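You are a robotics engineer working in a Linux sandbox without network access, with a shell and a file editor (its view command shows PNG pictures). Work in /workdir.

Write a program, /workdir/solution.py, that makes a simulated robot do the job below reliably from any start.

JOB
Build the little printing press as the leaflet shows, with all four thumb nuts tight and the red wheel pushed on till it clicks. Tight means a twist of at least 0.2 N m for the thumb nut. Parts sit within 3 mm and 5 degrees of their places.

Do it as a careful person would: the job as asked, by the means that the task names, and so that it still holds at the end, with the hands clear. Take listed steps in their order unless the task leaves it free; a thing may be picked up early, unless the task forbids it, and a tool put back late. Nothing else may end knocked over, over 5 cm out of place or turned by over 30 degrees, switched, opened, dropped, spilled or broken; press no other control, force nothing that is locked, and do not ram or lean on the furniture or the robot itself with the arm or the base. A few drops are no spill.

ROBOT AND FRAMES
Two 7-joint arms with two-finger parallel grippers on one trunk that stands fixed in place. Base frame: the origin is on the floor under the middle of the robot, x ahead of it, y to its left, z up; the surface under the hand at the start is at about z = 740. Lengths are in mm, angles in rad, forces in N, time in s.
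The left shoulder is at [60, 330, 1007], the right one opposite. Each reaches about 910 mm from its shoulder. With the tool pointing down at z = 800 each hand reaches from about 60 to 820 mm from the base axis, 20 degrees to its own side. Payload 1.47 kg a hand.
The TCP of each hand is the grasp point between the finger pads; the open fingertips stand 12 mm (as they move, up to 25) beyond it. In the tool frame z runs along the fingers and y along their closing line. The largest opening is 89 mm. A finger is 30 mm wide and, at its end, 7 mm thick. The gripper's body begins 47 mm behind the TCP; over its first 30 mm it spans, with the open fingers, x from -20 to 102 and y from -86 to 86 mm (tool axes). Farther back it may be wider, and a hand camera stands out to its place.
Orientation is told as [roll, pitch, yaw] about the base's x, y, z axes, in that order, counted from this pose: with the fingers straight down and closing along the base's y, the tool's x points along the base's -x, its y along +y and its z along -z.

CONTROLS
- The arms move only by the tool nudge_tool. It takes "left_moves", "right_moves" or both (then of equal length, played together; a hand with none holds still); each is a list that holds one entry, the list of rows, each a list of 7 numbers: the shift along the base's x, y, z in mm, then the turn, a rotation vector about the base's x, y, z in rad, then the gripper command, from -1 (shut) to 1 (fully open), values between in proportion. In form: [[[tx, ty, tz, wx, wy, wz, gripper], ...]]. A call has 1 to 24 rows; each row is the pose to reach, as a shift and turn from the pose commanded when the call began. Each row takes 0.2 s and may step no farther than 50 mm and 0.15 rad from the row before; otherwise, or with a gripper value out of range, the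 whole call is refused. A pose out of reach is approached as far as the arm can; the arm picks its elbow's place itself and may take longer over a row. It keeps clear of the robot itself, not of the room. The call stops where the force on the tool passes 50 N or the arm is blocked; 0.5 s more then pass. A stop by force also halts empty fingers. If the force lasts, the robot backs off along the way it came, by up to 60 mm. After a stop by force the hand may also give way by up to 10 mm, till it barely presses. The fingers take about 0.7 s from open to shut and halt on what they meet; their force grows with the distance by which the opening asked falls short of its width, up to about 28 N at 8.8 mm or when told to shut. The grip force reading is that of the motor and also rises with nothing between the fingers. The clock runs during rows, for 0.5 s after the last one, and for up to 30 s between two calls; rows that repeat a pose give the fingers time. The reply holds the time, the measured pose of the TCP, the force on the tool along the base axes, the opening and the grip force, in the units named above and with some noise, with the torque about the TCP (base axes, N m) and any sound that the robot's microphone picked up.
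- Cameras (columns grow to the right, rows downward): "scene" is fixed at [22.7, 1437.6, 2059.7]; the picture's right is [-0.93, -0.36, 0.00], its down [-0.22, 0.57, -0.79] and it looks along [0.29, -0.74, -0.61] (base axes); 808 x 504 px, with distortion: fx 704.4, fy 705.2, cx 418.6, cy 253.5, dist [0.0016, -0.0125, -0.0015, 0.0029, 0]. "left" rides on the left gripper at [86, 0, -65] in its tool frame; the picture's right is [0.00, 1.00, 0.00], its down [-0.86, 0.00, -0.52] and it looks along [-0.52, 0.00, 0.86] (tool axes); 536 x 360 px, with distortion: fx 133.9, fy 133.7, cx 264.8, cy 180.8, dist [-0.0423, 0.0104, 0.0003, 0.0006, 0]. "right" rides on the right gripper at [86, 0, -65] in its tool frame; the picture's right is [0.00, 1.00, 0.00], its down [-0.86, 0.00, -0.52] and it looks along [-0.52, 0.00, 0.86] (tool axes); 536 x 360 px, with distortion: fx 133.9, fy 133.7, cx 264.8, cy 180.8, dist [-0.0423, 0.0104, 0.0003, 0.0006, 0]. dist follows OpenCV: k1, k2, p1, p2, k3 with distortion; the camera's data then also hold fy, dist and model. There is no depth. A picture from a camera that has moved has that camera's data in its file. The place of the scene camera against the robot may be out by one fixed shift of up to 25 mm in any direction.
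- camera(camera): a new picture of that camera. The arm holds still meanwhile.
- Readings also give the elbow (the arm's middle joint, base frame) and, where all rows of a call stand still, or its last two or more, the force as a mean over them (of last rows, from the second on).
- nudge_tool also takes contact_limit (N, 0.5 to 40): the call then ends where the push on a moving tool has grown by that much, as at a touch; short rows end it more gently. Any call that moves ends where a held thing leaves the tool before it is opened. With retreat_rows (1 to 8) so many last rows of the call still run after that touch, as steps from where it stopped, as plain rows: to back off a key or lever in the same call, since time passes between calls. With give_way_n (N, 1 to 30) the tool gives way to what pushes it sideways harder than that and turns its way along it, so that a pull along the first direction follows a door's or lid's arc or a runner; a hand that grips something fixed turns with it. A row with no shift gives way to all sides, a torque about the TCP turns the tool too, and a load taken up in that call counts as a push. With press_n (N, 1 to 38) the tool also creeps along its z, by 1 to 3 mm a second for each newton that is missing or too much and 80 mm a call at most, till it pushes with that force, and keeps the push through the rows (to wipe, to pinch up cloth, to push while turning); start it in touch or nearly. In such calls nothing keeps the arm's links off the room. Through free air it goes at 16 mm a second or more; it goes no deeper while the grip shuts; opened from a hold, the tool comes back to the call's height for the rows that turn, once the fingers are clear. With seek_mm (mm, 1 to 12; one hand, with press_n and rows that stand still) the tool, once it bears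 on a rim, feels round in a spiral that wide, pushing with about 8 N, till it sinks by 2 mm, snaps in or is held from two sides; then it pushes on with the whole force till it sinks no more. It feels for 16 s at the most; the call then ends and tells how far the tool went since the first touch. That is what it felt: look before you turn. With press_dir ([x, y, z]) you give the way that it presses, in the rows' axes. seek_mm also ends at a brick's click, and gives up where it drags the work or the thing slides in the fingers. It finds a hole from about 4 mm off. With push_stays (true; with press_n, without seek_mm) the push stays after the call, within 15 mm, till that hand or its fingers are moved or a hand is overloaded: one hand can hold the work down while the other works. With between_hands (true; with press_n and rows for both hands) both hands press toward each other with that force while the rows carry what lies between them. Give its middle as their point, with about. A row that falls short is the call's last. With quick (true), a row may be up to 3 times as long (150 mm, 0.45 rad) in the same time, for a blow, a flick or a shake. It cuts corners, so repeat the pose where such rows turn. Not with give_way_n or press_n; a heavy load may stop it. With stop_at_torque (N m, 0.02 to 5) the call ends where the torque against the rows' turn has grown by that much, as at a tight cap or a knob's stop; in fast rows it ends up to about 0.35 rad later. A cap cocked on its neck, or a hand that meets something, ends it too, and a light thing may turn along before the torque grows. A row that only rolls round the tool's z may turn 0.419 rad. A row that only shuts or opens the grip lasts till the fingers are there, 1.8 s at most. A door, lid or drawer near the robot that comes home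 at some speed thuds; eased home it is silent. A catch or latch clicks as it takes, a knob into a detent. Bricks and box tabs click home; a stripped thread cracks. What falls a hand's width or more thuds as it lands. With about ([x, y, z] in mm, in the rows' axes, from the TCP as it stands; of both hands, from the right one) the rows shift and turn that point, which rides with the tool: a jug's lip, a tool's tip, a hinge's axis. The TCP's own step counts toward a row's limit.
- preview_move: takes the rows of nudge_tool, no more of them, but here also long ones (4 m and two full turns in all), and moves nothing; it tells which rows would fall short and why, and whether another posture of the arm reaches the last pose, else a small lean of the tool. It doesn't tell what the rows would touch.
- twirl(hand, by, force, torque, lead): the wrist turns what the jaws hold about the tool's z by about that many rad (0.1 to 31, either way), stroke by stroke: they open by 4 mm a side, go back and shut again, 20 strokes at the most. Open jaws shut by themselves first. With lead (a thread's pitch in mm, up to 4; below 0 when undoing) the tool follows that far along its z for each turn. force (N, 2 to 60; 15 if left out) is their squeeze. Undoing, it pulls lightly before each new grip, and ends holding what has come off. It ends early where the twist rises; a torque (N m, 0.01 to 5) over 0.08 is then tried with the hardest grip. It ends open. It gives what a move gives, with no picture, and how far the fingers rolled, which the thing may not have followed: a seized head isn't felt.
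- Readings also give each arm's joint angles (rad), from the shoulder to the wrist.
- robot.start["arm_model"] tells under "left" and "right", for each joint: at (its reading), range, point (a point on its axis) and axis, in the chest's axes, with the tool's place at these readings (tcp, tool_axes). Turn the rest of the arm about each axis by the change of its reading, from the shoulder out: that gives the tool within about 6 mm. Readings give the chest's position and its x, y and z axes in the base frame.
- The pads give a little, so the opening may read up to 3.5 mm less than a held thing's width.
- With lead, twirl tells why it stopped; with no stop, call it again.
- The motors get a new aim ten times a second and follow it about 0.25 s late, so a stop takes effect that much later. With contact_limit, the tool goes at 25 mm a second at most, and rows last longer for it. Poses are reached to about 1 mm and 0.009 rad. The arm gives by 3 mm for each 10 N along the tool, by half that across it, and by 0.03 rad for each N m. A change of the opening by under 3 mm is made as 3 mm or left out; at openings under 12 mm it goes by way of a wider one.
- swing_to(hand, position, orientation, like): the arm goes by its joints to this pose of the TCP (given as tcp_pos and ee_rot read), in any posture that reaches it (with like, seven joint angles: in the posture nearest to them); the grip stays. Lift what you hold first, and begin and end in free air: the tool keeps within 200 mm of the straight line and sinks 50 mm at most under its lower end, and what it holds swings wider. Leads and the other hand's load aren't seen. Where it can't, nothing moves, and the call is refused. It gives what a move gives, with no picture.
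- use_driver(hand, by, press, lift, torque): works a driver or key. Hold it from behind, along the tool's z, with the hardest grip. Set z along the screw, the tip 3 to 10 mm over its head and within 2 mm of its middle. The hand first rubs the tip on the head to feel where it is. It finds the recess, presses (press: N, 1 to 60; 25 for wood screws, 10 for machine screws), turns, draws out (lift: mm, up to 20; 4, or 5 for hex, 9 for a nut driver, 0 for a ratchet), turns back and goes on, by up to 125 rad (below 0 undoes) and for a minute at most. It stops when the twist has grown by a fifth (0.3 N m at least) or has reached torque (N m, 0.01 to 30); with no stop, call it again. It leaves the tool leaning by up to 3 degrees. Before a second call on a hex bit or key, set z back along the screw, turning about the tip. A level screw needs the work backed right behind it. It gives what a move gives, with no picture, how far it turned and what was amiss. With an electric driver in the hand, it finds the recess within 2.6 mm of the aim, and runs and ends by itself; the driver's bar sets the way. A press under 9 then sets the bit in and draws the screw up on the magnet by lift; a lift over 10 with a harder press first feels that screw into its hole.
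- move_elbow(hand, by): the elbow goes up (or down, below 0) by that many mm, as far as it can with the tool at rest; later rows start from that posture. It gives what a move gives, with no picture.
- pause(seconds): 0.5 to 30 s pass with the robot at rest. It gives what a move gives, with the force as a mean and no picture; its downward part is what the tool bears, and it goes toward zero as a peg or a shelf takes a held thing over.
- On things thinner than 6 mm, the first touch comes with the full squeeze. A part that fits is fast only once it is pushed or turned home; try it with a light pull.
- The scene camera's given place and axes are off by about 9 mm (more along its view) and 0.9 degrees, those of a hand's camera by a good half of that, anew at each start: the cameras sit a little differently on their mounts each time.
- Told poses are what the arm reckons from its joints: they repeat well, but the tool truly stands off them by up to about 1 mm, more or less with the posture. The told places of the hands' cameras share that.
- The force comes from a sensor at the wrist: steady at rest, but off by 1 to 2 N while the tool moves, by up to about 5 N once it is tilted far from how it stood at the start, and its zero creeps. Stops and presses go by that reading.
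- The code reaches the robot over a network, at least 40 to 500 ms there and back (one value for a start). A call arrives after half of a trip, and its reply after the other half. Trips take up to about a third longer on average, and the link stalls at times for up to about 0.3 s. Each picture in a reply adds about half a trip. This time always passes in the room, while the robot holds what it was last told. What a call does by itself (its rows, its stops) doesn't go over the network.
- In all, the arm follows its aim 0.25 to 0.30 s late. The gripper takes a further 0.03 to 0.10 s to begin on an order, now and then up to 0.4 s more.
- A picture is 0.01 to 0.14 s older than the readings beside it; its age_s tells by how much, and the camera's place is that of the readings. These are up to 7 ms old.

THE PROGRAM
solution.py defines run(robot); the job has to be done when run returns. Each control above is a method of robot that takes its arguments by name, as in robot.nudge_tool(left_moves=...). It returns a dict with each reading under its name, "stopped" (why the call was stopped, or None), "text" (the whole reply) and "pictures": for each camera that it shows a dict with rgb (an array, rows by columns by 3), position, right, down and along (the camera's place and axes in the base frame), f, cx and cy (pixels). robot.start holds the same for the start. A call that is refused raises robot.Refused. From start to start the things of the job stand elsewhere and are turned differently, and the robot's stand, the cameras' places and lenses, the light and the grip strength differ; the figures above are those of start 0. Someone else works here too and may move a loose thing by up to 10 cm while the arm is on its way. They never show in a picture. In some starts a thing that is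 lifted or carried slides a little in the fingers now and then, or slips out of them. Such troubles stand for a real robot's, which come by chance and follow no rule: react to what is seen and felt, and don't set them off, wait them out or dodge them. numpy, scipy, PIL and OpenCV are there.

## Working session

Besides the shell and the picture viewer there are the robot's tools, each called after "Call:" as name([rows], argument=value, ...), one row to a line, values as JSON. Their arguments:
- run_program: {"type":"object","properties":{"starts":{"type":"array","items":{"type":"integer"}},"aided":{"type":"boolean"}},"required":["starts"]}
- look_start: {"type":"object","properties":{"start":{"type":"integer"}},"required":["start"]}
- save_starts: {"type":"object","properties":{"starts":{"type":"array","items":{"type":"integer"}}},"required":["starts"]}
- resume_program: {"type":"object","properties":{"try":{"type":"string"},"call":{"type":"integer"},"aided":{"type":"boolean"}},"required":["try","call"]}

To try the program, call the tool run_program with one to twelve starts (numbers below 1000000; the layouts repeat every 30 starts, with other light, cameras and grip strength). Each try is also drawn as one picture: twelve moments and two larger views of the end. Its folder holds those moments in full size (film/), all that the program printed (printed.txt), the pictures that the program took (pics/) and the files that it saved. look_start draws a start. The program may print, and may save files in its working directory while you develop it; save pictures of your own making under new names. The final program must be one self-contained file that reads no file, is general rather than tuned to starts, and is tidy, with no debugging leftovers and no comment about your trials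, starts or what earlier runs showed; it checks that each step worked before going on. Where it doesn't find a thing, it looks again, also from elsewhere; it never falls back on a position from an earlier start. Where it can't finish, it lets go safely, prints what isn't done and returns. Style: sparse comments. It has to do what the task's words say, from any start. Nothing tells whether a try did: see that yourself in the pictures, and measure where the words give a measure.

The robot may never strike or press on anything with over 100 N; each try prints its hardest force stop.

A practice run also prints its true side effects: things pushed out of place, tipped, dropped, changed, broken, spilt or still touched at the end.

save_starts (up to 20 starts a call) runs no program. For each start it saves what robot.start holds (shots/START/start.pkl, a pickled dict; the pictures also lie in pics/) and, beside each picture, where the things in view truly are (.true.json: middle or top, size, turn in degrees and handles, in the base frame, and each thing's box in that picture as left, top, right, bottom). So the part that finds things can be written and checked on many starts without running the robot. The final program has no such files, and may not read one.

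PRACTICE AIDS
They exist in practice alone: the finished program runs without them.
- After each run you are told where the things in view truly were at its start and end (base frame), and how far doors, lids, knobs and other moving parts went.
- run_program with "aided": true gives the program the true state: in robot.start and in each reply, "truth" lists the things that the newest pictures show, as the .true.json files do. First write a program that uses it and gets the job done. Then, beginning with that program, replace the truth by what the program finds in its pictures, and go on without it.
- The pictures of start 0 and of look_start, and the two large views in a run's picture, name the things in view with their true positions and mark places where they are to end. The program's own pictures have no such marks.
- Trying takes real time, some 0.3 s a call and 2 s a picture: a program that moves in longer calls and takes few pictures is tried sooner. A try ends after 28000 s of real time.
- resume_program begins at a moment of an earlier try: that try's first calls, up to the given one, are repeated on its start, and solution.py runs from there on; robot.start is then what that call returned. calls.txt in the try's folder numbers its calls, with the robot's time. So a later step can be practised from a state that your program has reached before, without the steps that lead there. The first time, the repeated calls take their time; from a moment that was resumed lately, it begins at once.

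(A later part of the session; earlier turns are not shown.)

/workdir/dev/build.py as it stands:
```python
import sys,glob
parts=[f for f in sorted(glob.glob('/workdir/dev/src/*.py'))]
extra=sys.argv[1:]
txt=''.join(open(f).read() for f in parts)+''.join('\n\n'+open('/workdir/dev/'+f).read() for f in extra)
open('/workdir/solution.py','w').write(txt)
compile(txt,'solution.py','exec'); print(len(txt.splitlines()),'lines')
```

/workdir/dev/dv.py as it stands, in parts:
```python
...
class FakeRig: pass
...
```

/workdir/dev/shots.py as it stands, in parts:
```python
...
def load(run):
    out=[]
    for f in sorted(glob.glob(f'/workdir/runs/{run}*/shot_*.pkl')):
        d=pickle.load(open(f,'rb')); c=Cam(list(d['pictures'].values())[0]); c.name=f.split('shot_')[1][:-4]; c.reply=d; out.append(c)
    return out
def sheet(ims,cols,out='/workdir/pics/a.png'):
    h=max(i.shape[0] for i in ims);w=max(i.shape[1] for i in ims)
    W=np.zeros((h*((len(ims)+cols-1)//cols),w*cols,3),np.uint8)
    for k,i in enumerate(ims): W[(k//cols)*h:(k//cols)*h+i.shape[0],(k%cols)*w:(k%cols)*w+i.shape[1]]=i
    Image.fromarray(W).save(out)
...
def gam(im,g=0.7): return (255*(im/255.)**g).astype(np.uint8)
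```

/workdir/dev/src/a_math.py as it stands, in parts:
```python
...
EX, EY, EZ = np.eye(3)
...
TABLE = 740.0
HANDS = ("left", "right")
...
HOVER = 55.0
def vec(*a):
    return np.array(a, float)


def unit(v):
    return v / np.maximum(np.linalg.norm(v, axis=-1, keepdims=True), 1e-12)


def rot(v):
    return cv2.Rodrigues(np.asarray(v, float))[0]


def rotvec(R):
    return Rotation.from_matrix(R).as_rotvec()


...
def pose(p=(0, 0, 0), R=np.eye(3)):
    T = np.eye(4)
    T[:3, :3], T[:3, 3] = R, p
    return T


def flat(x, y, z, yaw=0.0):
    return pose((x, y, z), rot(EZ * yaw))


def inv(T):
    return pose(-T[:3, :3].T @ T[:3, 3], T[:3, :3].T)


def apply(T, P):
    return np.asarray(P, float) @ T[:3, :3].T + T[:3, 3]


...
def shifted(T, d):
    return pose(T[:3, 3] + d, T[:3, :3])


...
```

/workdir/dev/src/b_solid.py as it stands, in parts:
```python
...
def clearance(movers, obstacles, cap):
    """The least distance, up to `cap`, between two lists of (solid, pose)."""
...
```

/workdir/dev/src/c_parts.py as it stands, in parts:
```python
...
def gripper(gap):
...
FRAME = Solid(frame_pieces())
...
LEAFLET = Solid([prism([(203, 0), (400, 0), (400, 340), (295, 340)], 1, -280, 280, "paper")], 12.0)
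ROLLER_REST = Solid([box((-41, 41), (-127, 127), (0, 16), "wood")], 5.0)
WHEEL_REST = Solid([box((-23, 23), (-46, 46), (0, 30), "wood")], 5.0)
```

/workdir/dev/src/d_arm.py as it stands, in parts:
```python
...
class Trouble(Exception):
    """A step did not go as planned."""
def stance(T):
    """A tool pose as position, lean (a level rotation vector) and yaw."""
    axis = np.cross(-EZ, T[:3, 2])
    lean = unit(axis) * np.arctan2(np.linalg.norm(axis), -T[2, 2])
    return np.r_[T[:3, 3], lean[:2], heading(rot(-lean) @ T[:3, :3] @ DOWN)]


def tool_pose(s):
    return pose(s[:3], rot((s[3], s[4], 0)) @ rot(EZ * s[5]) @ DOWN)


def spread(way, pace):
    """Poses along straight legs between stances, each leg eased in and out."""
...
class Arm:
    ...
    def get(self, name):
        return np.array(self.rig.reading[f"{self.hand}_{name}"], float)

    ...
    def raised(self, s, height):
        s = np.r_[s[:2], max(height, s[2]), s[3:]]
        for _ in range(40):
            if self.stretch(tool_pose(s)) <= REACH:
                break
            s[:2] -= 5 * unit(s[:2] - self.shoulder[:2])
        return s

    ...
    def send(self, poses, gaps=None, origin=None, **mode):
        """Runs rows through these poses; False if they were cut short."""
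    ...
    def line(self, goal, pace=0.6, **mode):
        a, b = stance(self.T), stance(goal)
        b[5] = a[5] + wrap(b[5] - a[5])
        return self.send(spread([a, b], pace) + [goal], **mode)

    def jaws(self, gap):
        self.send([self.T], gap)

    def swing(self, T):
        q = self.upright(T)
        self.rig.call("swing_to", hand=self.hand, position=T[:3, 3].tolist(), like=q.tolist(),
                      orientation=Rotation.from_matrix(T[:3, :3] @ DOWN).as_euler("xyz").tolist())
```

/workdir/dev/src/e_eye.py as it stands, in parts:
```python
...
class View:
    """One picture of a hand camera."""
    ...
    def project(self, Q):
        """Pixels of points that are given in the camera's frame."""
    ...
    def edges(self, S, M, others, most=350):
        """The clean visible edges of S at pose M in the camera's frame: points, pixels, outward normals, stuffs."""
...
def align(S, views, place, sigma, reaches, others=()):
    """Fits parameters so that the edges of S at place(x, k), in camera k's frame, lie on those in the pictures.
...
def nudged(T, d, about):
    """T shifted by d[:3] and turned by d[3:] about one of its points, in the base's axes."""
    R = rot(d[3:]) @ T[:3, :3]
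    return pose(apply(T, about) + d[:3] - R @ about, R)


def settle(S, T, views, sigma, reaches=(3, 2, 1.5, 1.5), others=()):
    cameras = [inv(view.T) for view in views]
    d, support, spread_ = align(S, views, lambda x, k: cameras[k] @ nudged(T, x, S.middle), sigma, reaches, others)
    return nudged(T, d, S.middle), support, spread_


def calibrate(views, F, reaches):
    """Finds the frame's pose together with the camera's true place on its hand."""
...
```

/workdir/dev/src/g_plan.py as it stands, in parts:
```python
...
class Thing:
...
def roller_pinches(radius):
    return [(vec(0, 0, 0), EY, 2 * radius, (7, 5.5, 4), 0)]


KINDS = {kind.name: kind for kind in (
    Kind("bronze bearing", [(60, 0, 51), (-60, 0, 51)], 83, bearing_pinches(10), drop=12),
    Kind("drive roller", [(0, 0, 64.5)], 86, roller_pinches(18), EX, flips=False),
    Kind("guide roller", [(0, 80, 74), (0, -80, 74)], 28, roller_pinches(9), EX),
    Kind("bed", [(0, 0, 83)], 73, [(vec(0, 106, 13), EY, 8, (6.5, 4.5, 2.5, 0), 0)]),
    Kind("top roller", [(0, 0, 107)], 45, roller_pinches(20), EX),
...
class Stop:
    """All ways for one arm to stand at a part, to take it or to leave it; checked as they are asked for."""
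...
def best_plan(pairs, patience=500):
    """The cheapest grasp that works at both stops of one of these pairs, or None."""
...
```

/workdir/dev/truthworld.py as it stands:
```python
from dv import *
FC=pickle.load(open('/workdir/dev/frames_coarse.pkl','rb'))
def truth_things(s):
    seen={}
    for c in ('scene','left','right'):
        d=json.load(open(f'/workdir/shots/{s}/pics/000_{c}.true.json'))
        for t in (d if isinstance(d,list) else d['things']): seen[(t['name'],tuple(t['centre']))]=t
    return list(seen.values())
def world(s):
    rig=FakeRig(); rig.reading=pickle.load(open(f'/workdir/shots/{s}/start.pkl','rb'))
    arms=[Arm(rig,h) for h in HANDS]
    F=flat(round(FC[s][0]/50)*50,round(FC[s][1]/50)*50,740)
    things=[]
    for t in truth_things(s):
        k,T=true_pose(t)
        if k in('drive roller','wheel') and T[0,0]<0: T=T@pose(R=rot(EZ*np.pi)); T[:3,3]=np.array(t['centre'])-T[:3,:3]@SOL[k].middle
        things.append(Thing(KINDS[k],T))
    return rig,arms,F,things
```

View /workdir/pics/a.png

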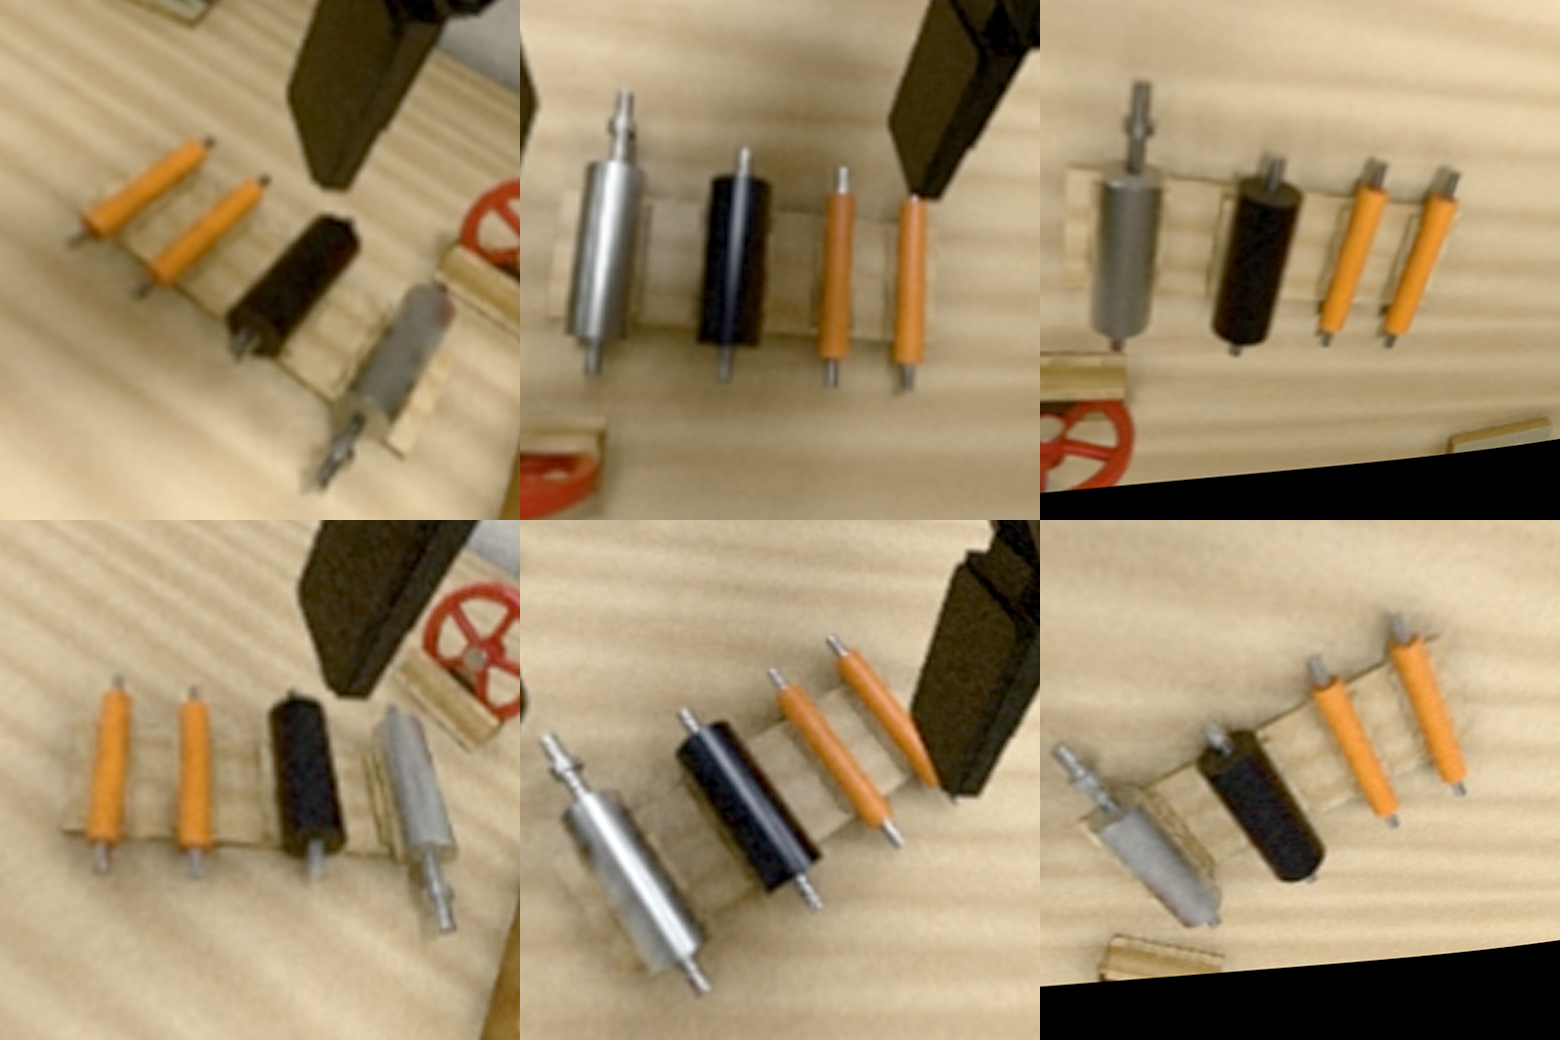

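```bash
cd /workdir/dev; export OMP_NUM_THREADS=1 OPENBLAS_NUM_THREADS=1; sed -i 's/(-127, 127), (0, 16)/(-127, 127), (0, 11)/' src/c_parts.py
python - <<'E'
import re
p='/workdir/dev/src/g_plan.py'; s=open(p).read()
s=s.replace("(7, 5.5, 4), 0)]","(0.3 * radius + 0.8, 0.25 * radius), 0)]")
open(p,'w').write(s)
E
cat > src/h_rig.py <<'E'


# ---------------------------------------------------------------- moving about the table

class Rig:
    """The robot and what it knows of the table."""

    def __init__(self, robot):
        self.robot, self.reading = robot, dict(robot.start)
        self.arms = [Arm(self, hand) for hand in HANDS]
        self.F, self.things, self.rests = None, [], []
        self.busy = None

    def call(self, name, **arguments):
        reply = getattr(self.robot, name)(**arguments)
        self.reading.update(reply)
        return reply

    def look(self, arm):
        return View(self.call("camera", camera=arm.hand)["pictures"][arm.hand], arm)

    def solids(self, *but):
        return [(FRAME, self.F)] + [(t.kind.solid, t.T) for t in self.things if t not in but]

    def obstacles(self, *but):
        return self.solids(*but) + self.rests + [(LEAFLET, self.F)]

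    def park(self, arm):
        self.travel(arm, tool_pose(vec(360, 470 * arm.side, 1030, 0, 0, 1.57 * arm.side)), settle=0)
        self.busy = None

    def use(self, arm):
        if self.busy not in (None, arm):
            self.park(self.busy)
        self.busy = arm

    def travel(self, arm, goal, gap=None, held=None, settle=2):
        """Goes through free air to `goal`: straight where the arm stays well placed, else by its joints, high up."""
        body = [(gripper(round(max(arm.gap, gap or 0)))[0], np.eye(4))] + ([(held.kind.solid, held.hold)] if held else [])
        obstacles = self.obstacles(held)
        route = arm.route(arm.T, arm.q, goal, body, obstacles)
        upright = arm.upright(goal)
        if route is None or upright is not None and np.abs(route[1] - upright)[:6].max() > (1.0 if held else 0.6):
            here, there = (tool_pose(arm.raised(stance(T), 1030)) for T in (arm.T, goal))
            start = arm.upright(there)
            up = arm.route(arm.T, arm.q, here, body, obstacles)
            down = start is not None and arm.route(there, start, goal, body, obstacles)
            if up and down:
                if up[0] and not arm.send(up[0]):
                    raise Trouble("the arm was stopped on its way up")
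                arm.swing(there)
                route = arm.route(arm.T, arm.q, goal, body, obstacles) or down
        if route is None:
            raise Trouble("there is no free way")
        if not arm.send(route[0] + [goal] * max(settle, not route[0]), gap):
            raise Trouble("the arm was stopped on its way")
E
cat > xlib.py <<'E'
import pickle
np.set_printoptions(suppress=True,linewidth=200,precision=2)
FRS={(366.3, 138.8, 1108.1): (650,-100)}
NAMES={'bronze bearing':'bronze bearing','drive roller':'drive roller','orange guide roller':'guide roller','brown press bed':'bed','dark top roller':'top roller','white bearing':'white bearing','black bridge':'bridge','thumb nut':'thumb nut','red hand wheel':'wheel'}
def true_thing(t):
    k=KINDS[NAMES[t['name']]]; R=rot(EZ*np.radians(t['yaw']+90))
    if k.name in('drive roller','wheel') and R[0,0]<0: R=R@rot(EZ*np.pi)
    return Thing(k,pose(np.array(t['centre'])-R@k.solid.middle,R))
class XRig(Rig):
    n=0; calls=0
    def call(s,name,**k):
        r=super().call(name,**k); s.calls+=1
        if r.get('stopped') or 'out of reach' in r['text'] or 'click' in r['text'] or 'thud' in r['text']:
            print('   [%d %s] stop=%s'%(s.calls,name,r.get('stopped')), {k:v for k,v in r.items() if 'sound' in k or 'heard' in k})
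        return r
    def look(s,arm,tag=''):
        v=super().look(arm); d=dict(s.reading); d['mount']=arm.mount; d['F']=s.F; d['things']=[(t.kind.name,t.T) for t in s.things]
        pickle.dump(d,open(f'shot_{s.calls:03d}_{arm.hand}_{tag}.pkl','wb')); return v
    def save(s,name):
        pickle.dump(dict(F=s.F,mounts=[a.mount for a in s.arms],things=[(t.kind.name,t.T,t.seat) for t in s.things],rests=[T for _,T in s.rests]),open(name,'wb'))
def dd(A,B):
    return np.r_[A[:3,3]-B[:3,3],np.degrees(rotvec(A[:3,:3]@B[:3,:3].T))].round(1)
def xsetup(rig,x,y):
    rig.F=flat(x,y,TABLE); seen={}
    def note():
        for t in rig.reading.get('truth',[]):
            if t['name'] in NAMES: seen[(t['name'],tuple(t['centre']))]=t
    note()
    for a in rig.arms: a.swing(tool_pose(vec(360,470*a.side,1030,0,0,1.57*a.side)))
    for a in rig.arms:
        s=a.side; rig.use(a); views=[]
        for st in ([x-20,y+s*10,935,0,0,s*0.45 if s*(s*330-y)>100 else s*0.9],[x-10,y,935,0,0,s*1.57],[x+20,y,935,0,-0.4,s*3.14]):
            rig.travel(a,tool_pose(a.raised(np.array(st,float),0))); views.append(rig.look(a,'cal')); note()
        F,sup,xx=calibrate(views,rig.F,(10,7,5,3,2,1.5,1.5)); print(a.hand,'cal',sup,dd(F,rig.F),xx[6:12]); rig.F=F
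    rig.things=[true_thing(t) for t in seen.values()]
    rs=[t for t in rig.things if 'roller' in t.kind.name]; c=np.mean([t.T[:3,3] for t in rs],0)
    rig.rests=[(ROLLER_REST,pose((c[0],c[1],740),rs[0].T[:3,:3]))]+[(WHEEL_REST,pose((*t.T[:2,3],740),t.T[:3,:3])) for t in rig.things if t.kind.name=='wheel']
    print(len(rig.things),'things')
def xplan(rig,t,G,rise=None,arms=None):
    k=t.kind; obs=rig.obstacles(t)
    return best_plan([(Stop(a,k,t.T,obs),Stop(a,k,G,obs,rise or k.rise,EZ if rise else k.way,0 if rise else k.drop)) for a in arms or rig.arms])
def frc(a): return a.get('force').round(1), a.get('ft_torque').round(2)
def xtake(rig,t,p):
    a=p.arm; rig.use(a); tool=t.T@p.turn@p.hold
    rig.travel(a,tool@flat(0,0,-HOVER),p.gap); v=rig.look(a,'hover'); f0=frc(a)
    T,sup,sp=settle(t.kind.solid,t.T,[v],[4,4,0.4,.003,.003,.06],(4,3,2,1.5,1.5),rig.solids(t))
    print(' hover',round(sup,2),dd(T,t.T),sp[:3]); t.T=T; tool=t.T@p.turn@p.hold
    a.line(tool@flat(0,0,-22)); ok=a.line(tool,0.08,contact_limit=6); print(' at',ok,dd(a.T,tool))
    a.jaws(0); print(' gap',a.gap,'width',p.width,'grip',a.get('gripper_force'),frc(a))
    t.hold=inv(p.hold)@pose(); t.hold[:3,3]+=(inv(a.T)@tool)[:3,3]*(1,0,1)
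    up=shifted(a.T,30*EZ); a.send(spread([stance(a.T),stance(up)],0.25)+[up]*3); f1=frc(a); print(' load',f1[0]-f0[0],f1[1]-f0[1],'gap',a.gap)
def xaim(rig,t,p,tag='aim'):
    a=p.arm; v=rig.look(a,tag); tool=a.T
    others=[o for o in rig.solids(t)[1:]]+[(t.kind.solid,tool@t.hold)]
    F,supF,_=settle(FRAME,rig.F,[v],[1,1,0.7,.002,.002,.004],(3,2,1.5,1.5),others)
    cam=inv(v.T)@tool; S=t.kind.solid
    d,sup,sp=align(S,[v],lambda x,k:cam@nudged(t.hold,x,S.middle),[1.5,0.8,0.7,.004,.03,.004],(3,2,1.5,1.5),rig.solids(t))
    t.hold=nudged(t.hold,d,S.middle)
    print(' aim frame',round(supF,2),dd(F,rig.F),'part',round(sup,2),d[:3],np.degrees(d[3:]),'+-',sp[:3],np.degrees(sp[3:]))
    return F@inv(rig.F)@p.goal
def xmount(rig,t,k,arms=None):
    kind=t.kind; G=rig.F@flat(*kind.seats[k]); p=xplan(rig,t,G,arms=arms)
    if p is None:
        for x,y in ((430,60),(400,0),(430,130)):
            St=flat(x,y,TABLE-kind.solid.low[2],np.pi/2)
            if clearance([(kind.solid,St)],rig.obstacles(t),1e3)>-1 and min(np.linalg.norm(o.T[:2,3]-(x,y)) for o in rig.things if o is not t)>90: break
        p=xplan(rig,t,St,rise=25); print(kind.name,'staging',p.arm.hand,p.width); xtake(rig,t,p); a=p.arm
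        tool=p.goal@inv(t.hold); rig.travel(a,shifted(tool,15*EZ),held=t); a.line(shifted(tool,-1*EZ),0.04,contact_limit=4); a.jaws(p.width+12); t.T=p.goal; a.line(a.T@flat(0,0,-40))
        p=xplan(rig,t,G,arms=arms)
    print(kind.name,k,p.arm.hand,'drop',p.drop,'put',np.degrees(stance(p.goal@p.hold)[3:]).round())
    xtake(rig,t,p); a=p.arm
    rig.travel(a,shifted(p.goal,p.way*p.rise)@inv(t.hold),held=t)
    goal=xaim(rig,t,p)
    return p,goal
def xlower(rig,t,p,goal,limit=5):
    a=p.arm; tool=goal@inv(t.hold); end=shifted(tool,p.way*(p.drop if p.drop else -1.5)); top=shifted(tool,p.way*p.rise)
    a.send([top,top]); f0=frc(a)
    for tries in range(2):
        ok=a.line(end,0.05,contact_limit=limit); print(' lower',ok,dd(a.T,tool),frc(a)[0]-f0[0],frc(a)[1]-f0[1])
        if ok or (a.T[:3,3]-end[:3,3])@p.way<3: break
        rig.look(a,'blocked')
        r=rig.call('nudge_tool',**{a.hand+'_moves':[[[0,0,0,0,0,0,-1]]*2]},press_n=5,seek_mm=3,press_dir=(-p.way).tolist()); print(' seek',r['text'][-330:],dd(a.T,tool))
        if (a.T[:3,3]-end[:3,3])@p.way<1: break
    return tool
def xrelease(rig,t,p,k):
    a=p.arm; a.jaws(p.width+9); t.T=rig.F@inv(rig.F)@p.goal; t.seat=k
    b=a.T@flat(0,0,-18); c=shifted(b,p.way*max(p.rise-18,30)); c=tool_pose(a.raised(stance(c),0)); a.send(spread([stance(a.T),stance(b),stance(c)],0.5)+[c]*2)
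    v=rig.look(a,'placed'); T,sup,sp=settle(t.kind.solid,t.T,[v],[1.5,1.5,3,.02,.02,.02],(4,3,2,1.5),rig.solids(t))
    print(' placed',round(sup,2),dd(T,t.T),sp[:3],'truth',[(x['centre'],x['yaw'],x['tilt'],x['foot_top_z']) for x in rig.reading.get('truth',[]) if NAMES.get(x['name'])==t.kind.name and np.linalg.norm(x['centre']-t.middle)<40],'t',rig.reading['time_s'],'call',rig.calls)
E
cat > x1.py <<'E'
def run(robot):
    rig=XRig(robot); xsetup(rig,650,-100)
    for name in ('bronze bearing','drive roller','guide roller','bed'):
        kind=KINDS[name]
        for k in range(len(kind.seats)):
            t=min([t for t in rig.things if t.kind is kind and t.seat is None],key=lambda t:t.T[0,3])
            arms=[rig.arms[0]] if name=='guide roller' else None
            p,goal=xmount(rig,t,k); xlower(rig,t,p,goal); xrelease(rig,t,p,k); rig.save(f'state_{rig.calls}.pkl')
E
python t_plan.py 0 | grep -v "cost 0"; python build.py xlib.py x1.py
```

```text
layout 0 [ 650. -100.] 15
  bronze bearing  NO PLAN at [ 805. -234.] 0.5s
  thumb nut       NO PLAN at [ 533. -144.] 0.9s
  none thumb nut
  wheel           right cost 1.01 w23 gap 47 drop 0 pick [  -3.  -27. -164.] put [  -0.  -25. -180.] [-6.3  0.   3.6] 0.2s
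868 lines
```

Call:
run_program(starts=[0], aided=true)

```text
start 0: the program ran to its end; ended at 309 s after 133 calls; force stops 0; side effects: none; picture: runs/012_start0/film.png
truly, at the start (base frame, mm): bronze bearing middle [452.0, -98.0, 750.0], turned 0.0 degrees; white bearing middle [373.0, -361.0, 753.0], turned -21.0 degrees; black bridge middle [473.0, -328.0, 753.0], turned -170.0 degrees; bronze bearing middle [805.0, -234.0, 750.0], turned -43.0 degrees; white bearing middle [567.0, -285.0, 753.0], turned 48.0 degrees; black bridge middle [497.0, -472.0, 753.0], turned -180.0 degrees; drive roller middle [652.0, 123.0, 766.0], turned -74.0 degrees; dark top roller middle [645.0, 199.0, 768.0], turned -74.0 degrees; orange guide roller middle [626.0, 263.0, 757.0], turned -74.0 degrees; orange guide roller middle [613.0, 311.0, 757.0], turned -74.0 degrees; brown press bed middle [711.0, -419.0, 767.0], turned -85.0 degrees; thumb nut middle [485.0, -220.0, 747.0], turned 1.0 degrees; thumb nut middle [533.0, -144.0, 747.0], turned 125.0 degrees; thumb nut middle [781.0, 279.0, 747.0], turned -135.0 degrees; red hand wheel middle [816.0, -12.0, 798.0], turned -76.0 degrees
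truly, at the end (base frame, mm): bronze bearing middle [710.0, -100.0, 801.0], turned -90.0 degrees; white bearing middle [373.0, -361.0, 753.0], turned -21.0 degrees; black bridge middle [473.0, -328.0, 753.0], turned -170.0 degrees; bronze bearing middle [590.0, -100.0, 801.0], turned 90.0 degrees; white bearing middle [567.0, -285.0, 753.0], turned 48.0 degrees; black bridge middle [497.0, -472.0, 753.0], turned -180.0 degrees; drive roller middle [635.0, -100.0, 804.0], turned -90.0 degrees; dark top roller middle [645.0, 199.0, 768.0], turned -74.0 degrees; orange guide roller middle [649.0, -180.0, 813.0], turned 90.0 degrees; orange guide roller middle [650.0, -20.0, 813.0], turned -90.0 degrees; brown press bed middle [650.0, -101.0, 839.0], turned -89.0 degrees; thumb nut middle [747.0, -139.0, 747.0], turned 8.0 degrees; thumb nut middle [485.0, -220.0, 747.0], turned 1.0 degrees; thumb nut middle [533.0, -144.0, 747.0], turned 125.0 degrees; thumb nut middle [781.0, 279.0, 747.0], turned -135.0 degrees; red hand wheel middle [816.0, -12.0, 798.0], turned -76.0 degrees
01 -0.01] gap 18.0
 aim frame 0.48 [ 0.9  0.3  0.6  0.1 -0.1 -0.1] part 0.68 [-0.72  0.15  0.42] [-0.01  0.11 -0.06] +- [0.25 0.09 0.46] [0.23 0.36 0.1 ]
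 lower True [-0.2 -0.1  1.9 -0.4  0.1 -0. ] [0.1 0.2 0. ] [-0.02  0.01  0.  ]
 placed 0.7 [ 0.5 -0.6 -2.7 -0.  -0.8  0. ] [0.37 0.28 0.83] truth [([649.0, -180.0, 813.0], 90.0, 90, [804.0, 822.0])] t 256.6 call 112
bed 0 right drop 0 put [  0.  -0. 180.]
 hover 0.67 [-3.   0.6 -1.7 -0.3 -0.  -0. ] [0.1  0.11 0.2 ]
 at True [ 0.1  0.4  0.4  0.1  0.3 -0.1]
 gap 11.9 width 8 grip 28.2 (array([0.3, 0.7, 0.9]), array([ 0.06,  0.04, -0.01]))
 load [-0.3  0.3 -2.3] [-0.3  -0.06  0.  ] gap 11.9
 aim frame 0.38 [ 0.1  0.3 -0.8 -0.   0.   0.1] part 0.5 [0.21 0.36 0.39] [-0.44  2.46 -0.07] +- [0.14 0.11 0.25] [0.11 0.16 0.08]
   [125 nudge_tool] stop=stopped in row 14 (right hand): the force on the tool changed by as much as was asked; the commanded pose now lies on the row's line, as far along as the tool got {}
 lower False [ 0.2 -0.1 47.9  0.5 -0.4 -0.3] [0.6 0.  0.8] [ 0.04  0.   -0.01]
   [127 nudge_tool] stop=stopped in row 2 (right hand): it sank and bears again, or is held from two sides; the commanded pose is now the measured one {}
 seek urn about the tool's z of: [3.142, -3.491]
the right tool went since the first touch: [-1.6, -2.6, -11.7]
chest position: [0.1, 0.1, 1006.9]
chest axes: [[1.0, 0.0, 0.0], [0.0, 1.0, 0.0], [0.0, 0.0, 1.0]]
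stopped in row 2 (right hand): it sank and bears again, or is held from two sides; the commanded pose is now the measured one [-0.6 -2.7 36.6  3.9  6.1  1.3]
   [128 nudge_tool] stop=stopped in row 4 (right hand): the force on the tool changed by as much as was asked; the commanded pose now lies on the row's line, as far along as the tool got {}
 lower False [-0.2 -2.  36.8  3.6  5.7  1.5] [0.4 0.2 1.6] [ 0.09  0.08 -0.05]
   [130 nudge_tool] stop=stopped in row 2 (right hand): it sank and bears again, or is held from two sides; the commanded pose is now the measured one {}
 seek turn about the tool's z of: [3.316, -3.665]
the right tool went since the first touch: [-0.5, 2.2, -30.0]
chest position: [0.1, 0.1, 1006.9]
chest axes: [[1.0, 0.0, 0.0], [0.0, 1.0, 0.0], [0.0, 0.0, 1.0]]
stopped in row 2 (right hand): it sank and bears again, or is held from two sides; the commanded pose is now the measured one [-1.1 -0.2  7.2  0.1 -2.1  1. ]
 placed 0.66 [-2.5 -0.4  1.  -0.5  0.7  1. ] [0.25 0.07 0.35] truth [([650.0, -101.0, 839.0], -89.0, 0, [828.0, 850.0])] t 308.3 call 133
```

```bash
cd /workdir/runs/012_start0; cat printed.txt | cut -c1-260
```

```text
left cal 0.5923386903580193 [ 0.1  0.3 -0.  -0.  -0.  -0.2] [-1.45 -1.34 -5.26 -0.    0.    0.  ]
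right cal 0.5935719324601698 [-0.5  0.2 -0.   0.   0.   0.1] [ 1.74 -2.17 -5.19 -0.01  0.   -0.  ]
16 things
bronze bearing 0 right drop 2 put [  0.  -0. -90.]
 hover 0.78 [-0.8 -0.2  0.1  0.   0.  -0. ] [0.33 0.11 0.38]
 at True [ 0.1  0.3  0.   0.2 -0.1  0.3]
 gap 18.7 width 18.6 grip 28.5 (array([ 0. ,  0.2, -0.2]), array([ 0.  ,  0.  , -0.01]))
 load [ 0.5  0.  -0.9] [-0.01  0.08  0.  ] gap 18.7
 aim frame 0.65 [ 0.  -0.1 -0.6  0.  -0.   0. ] part 0.73 [-0.66 -0.07  0.22] [-0.02  0.23  0.02] +- [0.49 0.13 0.48] [0.22 0.95 0.23]
 lower True [ 0.2  0.2  0.6 -0.1  0.2 -0.1] [ 0.3 -0.1 -0.3] [-0.01  0.03  0.01]
 placed 0.01 [ 0.  -0.   0.1  0.  -0.  -0. ] [1.5  1.47 2.94] truth [([710.0, -99.0, 801.0], -90.0, 0, [791.0, 811.0])] t 71.8 call 33
bronze bearing staging right 18.6
 hover 0.66 [ 0.  -0.5  0.   0.  -0.  -1.1] [0.2  0.19 0.39]
 at True [ 0.5 -0.1  0.3 -0.   0.   0.1]
 gap 18.7 width 18.6 grip 27.6 (array([0. , 0.2, 0.1]), array([-0.04, -0.03,  0.  ]))
 load [-0.4  0.2 -0.5] [-0.01 -0.05  0.01] gap 18.7
bronze bearing 1 right drop 2 put [  0.  -0. -90.]
 hover 0.76 [-1.  -0.3  0.1 -0.   0.  -0.5] [0.33 0.12 0.38]
 at True [-0.5  0.3  0.7 -0.2 -0.  -0.4]
 gap 18.7 width 18.6 grip 28.2 (array([-0.3, -0.1, -0.3]), array([ 0.  , -0.03,  0.01]))
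 load [ 0.1 -0.4 -0.9] [0.05 0.02 0.  ] gap 18.7
 aim frame 0.61 [ 0.1  0.1  0.   0.  -0.   0.1] part 0.79 [-1.12 -0.28 -0.21] [ 0.03 -0.6  -0.03] +- [0.53 0.18 0.48] [0.23 0.93 0.22]
   [57 nudge_tool] stop=stopped in row 6 (right hand): the force on the tool changed by as much as was asked; the commanded pose now lies on the row's line, as far along as the tool got {}
 lower False [ 0.5  0.3 77.4 -0.  -0.2 -0. ] [ 0.8 -0.2  0.9] [0.01 0.13 0.  ]
 seek int angles: [0.4, 0.518, 0.009, 1.772, 0.01, 0.838, -1.173]
right_elbow: [234.9, -255.0, 1236.1]
right joints allow a turn about the tool's z of: [4.712, -2.443]
the right tool went since the first touch: [-0.1, 0.0, -76.8]
chest position: [-0.0, 0.1, 1006.9]
chest axes: [[1.0, 0.0, 0.0002], [0.0, 1.0, 0.0], [-0.0002, 0.0, 1.0]] [ 0.3  0.1  0.5  0.3 -0.5  0.2]
 placed 0.0 [0. 0. 0. 0. 0. 0.] [1.5 1.5 3. ] truth [([590.0, -100.0, 801.0], 90.0, 0, [791.0, 811.0])] t 141.3 call 62
drive roller 0 right drop 0 put [  0. -10. 180.]
 hover 0.56 [-0.8 -0.6 -0.1  0.  -0.  -0.1] [0.22 0.11 0.29]
 at True [ 0.2 -0.2  0.4  0.3  0.1 -0.2]
 gap 36.0 width 36 grip 28.0 (array([-0.4, -0.2, -0.2]), array([-0.01, -0.09,  0.01]))
 load [-0.3  0.1 -3.1] [-0.06 -0.04 -0.02] gap 36.0
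 aim frame 0.48 [ 0.3  0.  -0.3 -0.  -0.   0. ] part 0.62 [-1.43 -0.24  0.08] [ 0.01  0.43 -0.08] +- [0.17 0.09 0.29] [0.23 0.29 0.1 ]
   [73 nudge_tool] stop=stopped in row 6 (right hand): the force on the tool changed by as much as was asked; the commanded pose now lies on the row's line, as far along as the tool got {}
 lower False [ 0.3  0.3 22.  -0.2 -0.8  0.1] [0.2 0.6 1.2] [ 0.   -0.11  0.02]
   [75 nudge_tool] stop=stopped in row 2 (right hand): it sank and bears again, or is held from two sides; the commanded pose is now the measured one {}
 seek ut the tool's z of: [3.142, -4.014]
the right tool went since the first touch: [-3.4, -0.5, -20.2]
chest position: [0.2, 0.1, 1006.9]
chest axes: [[1.0, 0.0, -0.0001], [0.0, 1.0, 0.0], [0.0001, 0.0, 1.0]]
stopped in row 2 (right hand): it sank and bears again, or is held from two sides; the commanded pose is now the measured one [-2.5 -0.6  1.9  0.7  1.2 -0.2]
   [76 nudge_tool] stop=stopped in row 5 (right hand): the force on the tool changed by as much as was asked; the commanded pose now lies on the row's line, as far along as the tool got {}
 lower False [-1.4 -0.4  2.   0.5  0.7 -0.2] [-0.1  0.4  0.7] [ 0.01  0.06 -0.03]
   [78 nudge_tool] stop=stopped in row 2 (right hand): it sank and bears again, or is held from two sides; the commanded pose is now the measured one {}
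 seek bout the tool's z of: [3.142, -4.014]
the right tool went since the first touch: [-1.3, 0.2, -3.1]
chest position: [0.2, 0.1, 1006.9]
chest axes: [[1.0, 0.0, -0.0001], [0.0, 1.0, 0.0], [0.0001, 0.0, 1.0]]
stopped in row 2 (right hand): it sank and bears again, or is held from two sides; the commanded pose is now the measured one [-3.   0.2 -0.6  0.4  0.8 -0.2]
 placed 0.52 [ 0.6  0.3  1.1 -0.  -0.4 -0.1] [0.18 0.14 0.82] truth [([635.0, -100.0, 804.0], -90.0, 90, [782.0, 826.0])] t 193.6 call 81
guide roller 0 left drop 0 put [-10.   5. 180.]
 hover 0.76 [-0.4  0.5  0.1 -0.  -0.  -0.2] [0.21 0.1  0.33]
 at True [ 0.6 -0.2 -0.1 -0.2  0.2 -0.2]
 gap 18.0 width 18 grip 27.6 (array([0.2, 0. , 0.1]), array([0.  , 0.03, 0.01]))
 load [ 0.1  0.  -0.8] [0.   0.01 0.  ] gap 18.0
 aim frame 0.5 [ 0.7 -0.3  0.4 -0.  -0.1 -0.1] part 0.72 [0.15 0.38 0.05] [ 0.02 -0.35  0.22] +- [0.28 0.08 0.42] [0.23 0.31 0.09]
 lower True [-0.2 -0.1 -0.3  0.2 -0.1 -0.1] [ 0.  -0.4  1.1] [-0.05  0.07 -0.04]
 placed 0.69 [-0.  -0.7 -1.  -0.  -0.7  0.1] [0.4  0.17 0.87] truth [([650.0, -20.0, 813.0], -90.0, 90, [804.0, 822.0])] t 225.0 call 97
guide roller 1 left drop 2 put [-20.  -5.   1.]
 hover 0.78 [ 0.9  0.3  0.2 -0.   0.  -0.4] [0.22 0.1  0.32]
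 at True [-0.1 -0.4 -0.2 -0.1  0.2  0.1]
 gap 18.0 width 18 grip 27.8 (array([0.3, 0.1, 0.2]), array([-0.02,  0.03,  0.01]))
 load [ 0.   0.1 -0.5] [-0.01  0.01 -0.01] gap 18.0
 aim frame 0.48 [ 0.9  0.3  0.6  0.1 -0.1 -0.1] part 0.68 [-0.72  0.15  0.42] [-0.01  0.11 -0.06] +- [0.25 0.09 0.46] [0.23 0.36 0.1 ]
 lower True [-0.2 -0.1  1.9 -0.4  0.1 -0. ] [0.1 0.2 0. ] [-0.02  0.01  0.  ]
 placed 0.7 [ 0.5 -0.6 -2.7 -0.  -0.8  0. ] [0.37 0.28 0.83] truth [([649.0, -180.0, 813.0], 90.0, 90, [804.0, 822.0])] t 256.6 call 112
bed 0 right drop 0 put [  0.  -0. 180.]
 hover 0.67 [-3.   0.6 -1.7 -0.3 -0.  -0. ] [0.1  0.11 0.2 ]
 at True [ 0.1  0.4  0.4  0.1  0.3 -0.1]
 gap 11.9 width 8 grip 28.2 (array([0.3, 0.7, 0.9]), array([ 0.06,  0.04, -0.01]))
 load [-0.3  0.3 -2.3] [-0.3  -0.06  0.  ] gap 11.9
 aim frame 0.38 [ 0.1  0.3 -0.8 -0.   0.   0.1] part 0.5 [0.21 0.36 0.39] [-0.44  2.46 -0.07] +- [0.14 0.11 0.25] [0.11 0.16 0.08]
   [125 nudge_tool] stop=stopped in row 14 (right hand): the force on the tool changed by as much as was asked; the commanded pose now lies on the row's line, as far along as the tool got {}
 lower False [ 0.2 -0.1 47.9  0.5 -0.4 -0.3] [0.6 0.  0.8] [ 0.04  0.   -0.01]
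   [127 nudge_tool] stop=stopped in row 2 (right hand): it sank and bears again, or is held from two sides; the commanded pose is now the measured one {}
 seek urn about the tool's z of: [3.142, -3.491]
the right tool went since the first touch: [-1.6, -2.6, -11.7]
chest position: [0.1, 0.1, 1006.9]
chest axes: [[1.0, 0.0, 0.0], [0.0, 1.0, 0.0], [0.0, 0.0, 1.0]]
stopped in row 2 (right hand): it sank and bears again, or is held from two sides; the commanded pose is now the measured one [-0.6 -2.7 36.6  3.9  6.1  1.3]
   [128 nudge_tool] stop=stopped in row 4 (right hand): the force on the tool changed by as much as was asked; the commanded pose now lies on the row's line, as far along as the tool got {}
 lower False [-0.2 -2.  36.8  3.6  5.7  1.5] [0.4 0.2 1.6] [ 0.09  0.08 -0.05]
   [130 nudge_tool] stop=stopped in row 2 (right hand): it sank and bears again, or is held from two sides; the commanded pose is now the measured one {}
 seek turn about the tool's z of: [3.316, -3.665]
the right tool went since the first touch: [-0.5, 2.2, -30.0]
chest position: [0.1, 0.1, 1006.9]
chest axes: [[1.0, 0.0, 0.0], [0.0, 1.0, 0.0], [0.0, 0.0, 1.0]]
stopped in row 2 (right hand): it sank and bears again, or is held from two sides; the commanded pose is now the measured one [-1.1 -0.2  7.2  0.1 -2.1  1. ]
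 placed 0.66 [-2.5 -0.4  1.  -0.5  0.7  1. ] [0.25 0.07 0.35] truth [([650.0, -101.0, 839.0], -89.0, 0, [828.0, 850.0])] t 308.3 call 133
```

View /workdir/runs/012_start0/film.png

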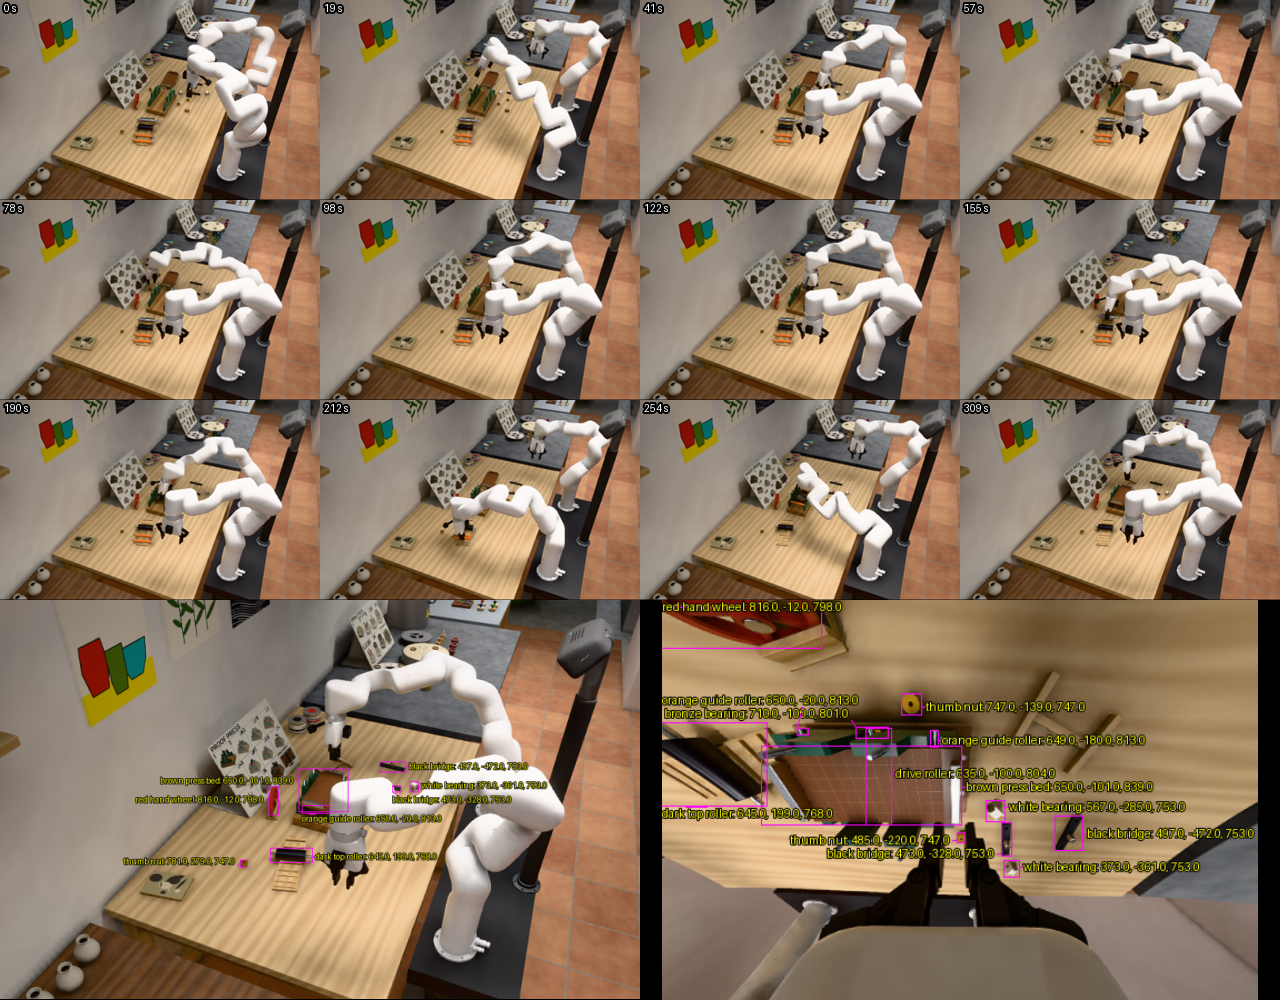

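```bash
cd /workdir/dev; export OMP_NUM_THREADS=1 OPENBLAS_NUM_THREADS=1; ls ../runs/012_start0/*.pkl | xargs -n1 basename | tr '\n' ' '; cat >> dv.py <<'E'
def crop(v,c,size,n=520,g=0.7,items=(),others=()):
    eye=v.T[:3,3]; d=unit(np.array(c,float)-eye); ex=-v.T[:3,0]; ex=unit(ex-d*(ex@d)); ey=np.cross(d,ex)
    a=np.linspace(-size/2,size/2,n); P=np.array(c)+a[None,:,None]*ex+a[:,None,None]*ey
    uv=v.project(apply(inv(v.T),P)).astype(np.float32)
    im=gam((np.clip(cv2.remap(v.rgb,uv[...,0],uv[...,1],cv2.INTER_CUBIC),0,1)*255).astype(np.uint8),g)
    for S,T in items:
        e=v.edges(S,inv(v.T)@T,others); r=apply(T,e[0])-eye; r=r/(r@d)[:,None]*np.linalg.norm(np.array(c)-eye)
        for p,o in zip(np.c_[r@ex,r@ey]/size*(n-1)+(n-1)/2,e[4]): cv2.circle(im,tuple(np.round(p*16).astype(int).tolist()),14,(255,0,0) if o else (0,255,255),-1,cv2.LINE_AA,4)
    return im
def shot(f):
    f=glob.glob(f if f.startswith('/') else f'/workdir/runs/{f}*')[0]
    d=pickle.load(open(f,'rb')); rig=FakeRig(); rig.reading=d; h=list(d['pictures'])[0]; a=Arm(rig,h); a.mount=d['mount']
    v=View(d['pictures'][h],a); v.d=d; v.name=f.split('shot_')[1][:-4]; return v
E
cat > t2.py <<'E'
from dv import *
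fs=sorted(glob.glob('/workdir/runs/012_start0/shot_1[1-3]*'))
ims=[]
for f in fs[1:]:
    v=shot(f); print(v.name,[ (t['centre'],t['yaw'],t['tilt']) for t in v.d['truth'] if 'bed' in t['name']])
    t=[t for t in v.d['truth'] if 'bed' in t['name']][0]
    c=np.array(t['centre'])*0.6+0.4*apply(v.tool,(0,0,30))
    ims.append(crop(v,c,280,700))
sheet(ims[:4],2)
E
python t2.py
```

```text
shot_004_left_cal.pkl shot_006_left_cal.pkl shot_008_left_cal.pkl shot_013_right_cal.pkl shot_015_right_cal.pkl shot_017_right_cal.pkl shot_020_right_hover.pkl shot_027_right_aim.pkl shot_033_right_placed.pkl shot_036_right_hover.pkl shot_048_right_hover.pkl shot_055_right_aim.pkl shot_058_right_blocked.pkl shot_062_right_placed.pkl shot_064_right_hover.pkl shot_070_right_aim.pkl shot_074_right_blocked.pkl shot_077_right_blocked.pkl shot_081_right_placed.pkl shot_086_left_hover.pkl shot_092_left_aim.pkl shot_097_left_placed.pkl shot_099_left_hover.pkl shot_107_left_aim.pkl shot_112_left_placed.pkl shot_117_right_hover.pkl shot_123_right_aim.pkl shot_126_right_blocked.pkl shot_129_right_blocked.pkl shot_133_right_placed.pkl state_112.pkl state_133.pkl state_33.pkl state_62.pkl state_81.pkl state_97.pkl 117_right_hover [([711.0, -419.0, 767.0], -85.0, 0), ([718.0, -367.0, 748.0], -112.0, 0)]
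123_right_aim [([652.0, -101.0, 905.0], -90.0, 1)]
126_right_blocked [([653.0, -101.0, 881.0], -90.0, 1)]
129_right_blocked [([648.0, -102.0, 876.0], -89.0, 8)]
133_right_placed [([650.0, -101.0, 839.0], -89.0, 0)]
```

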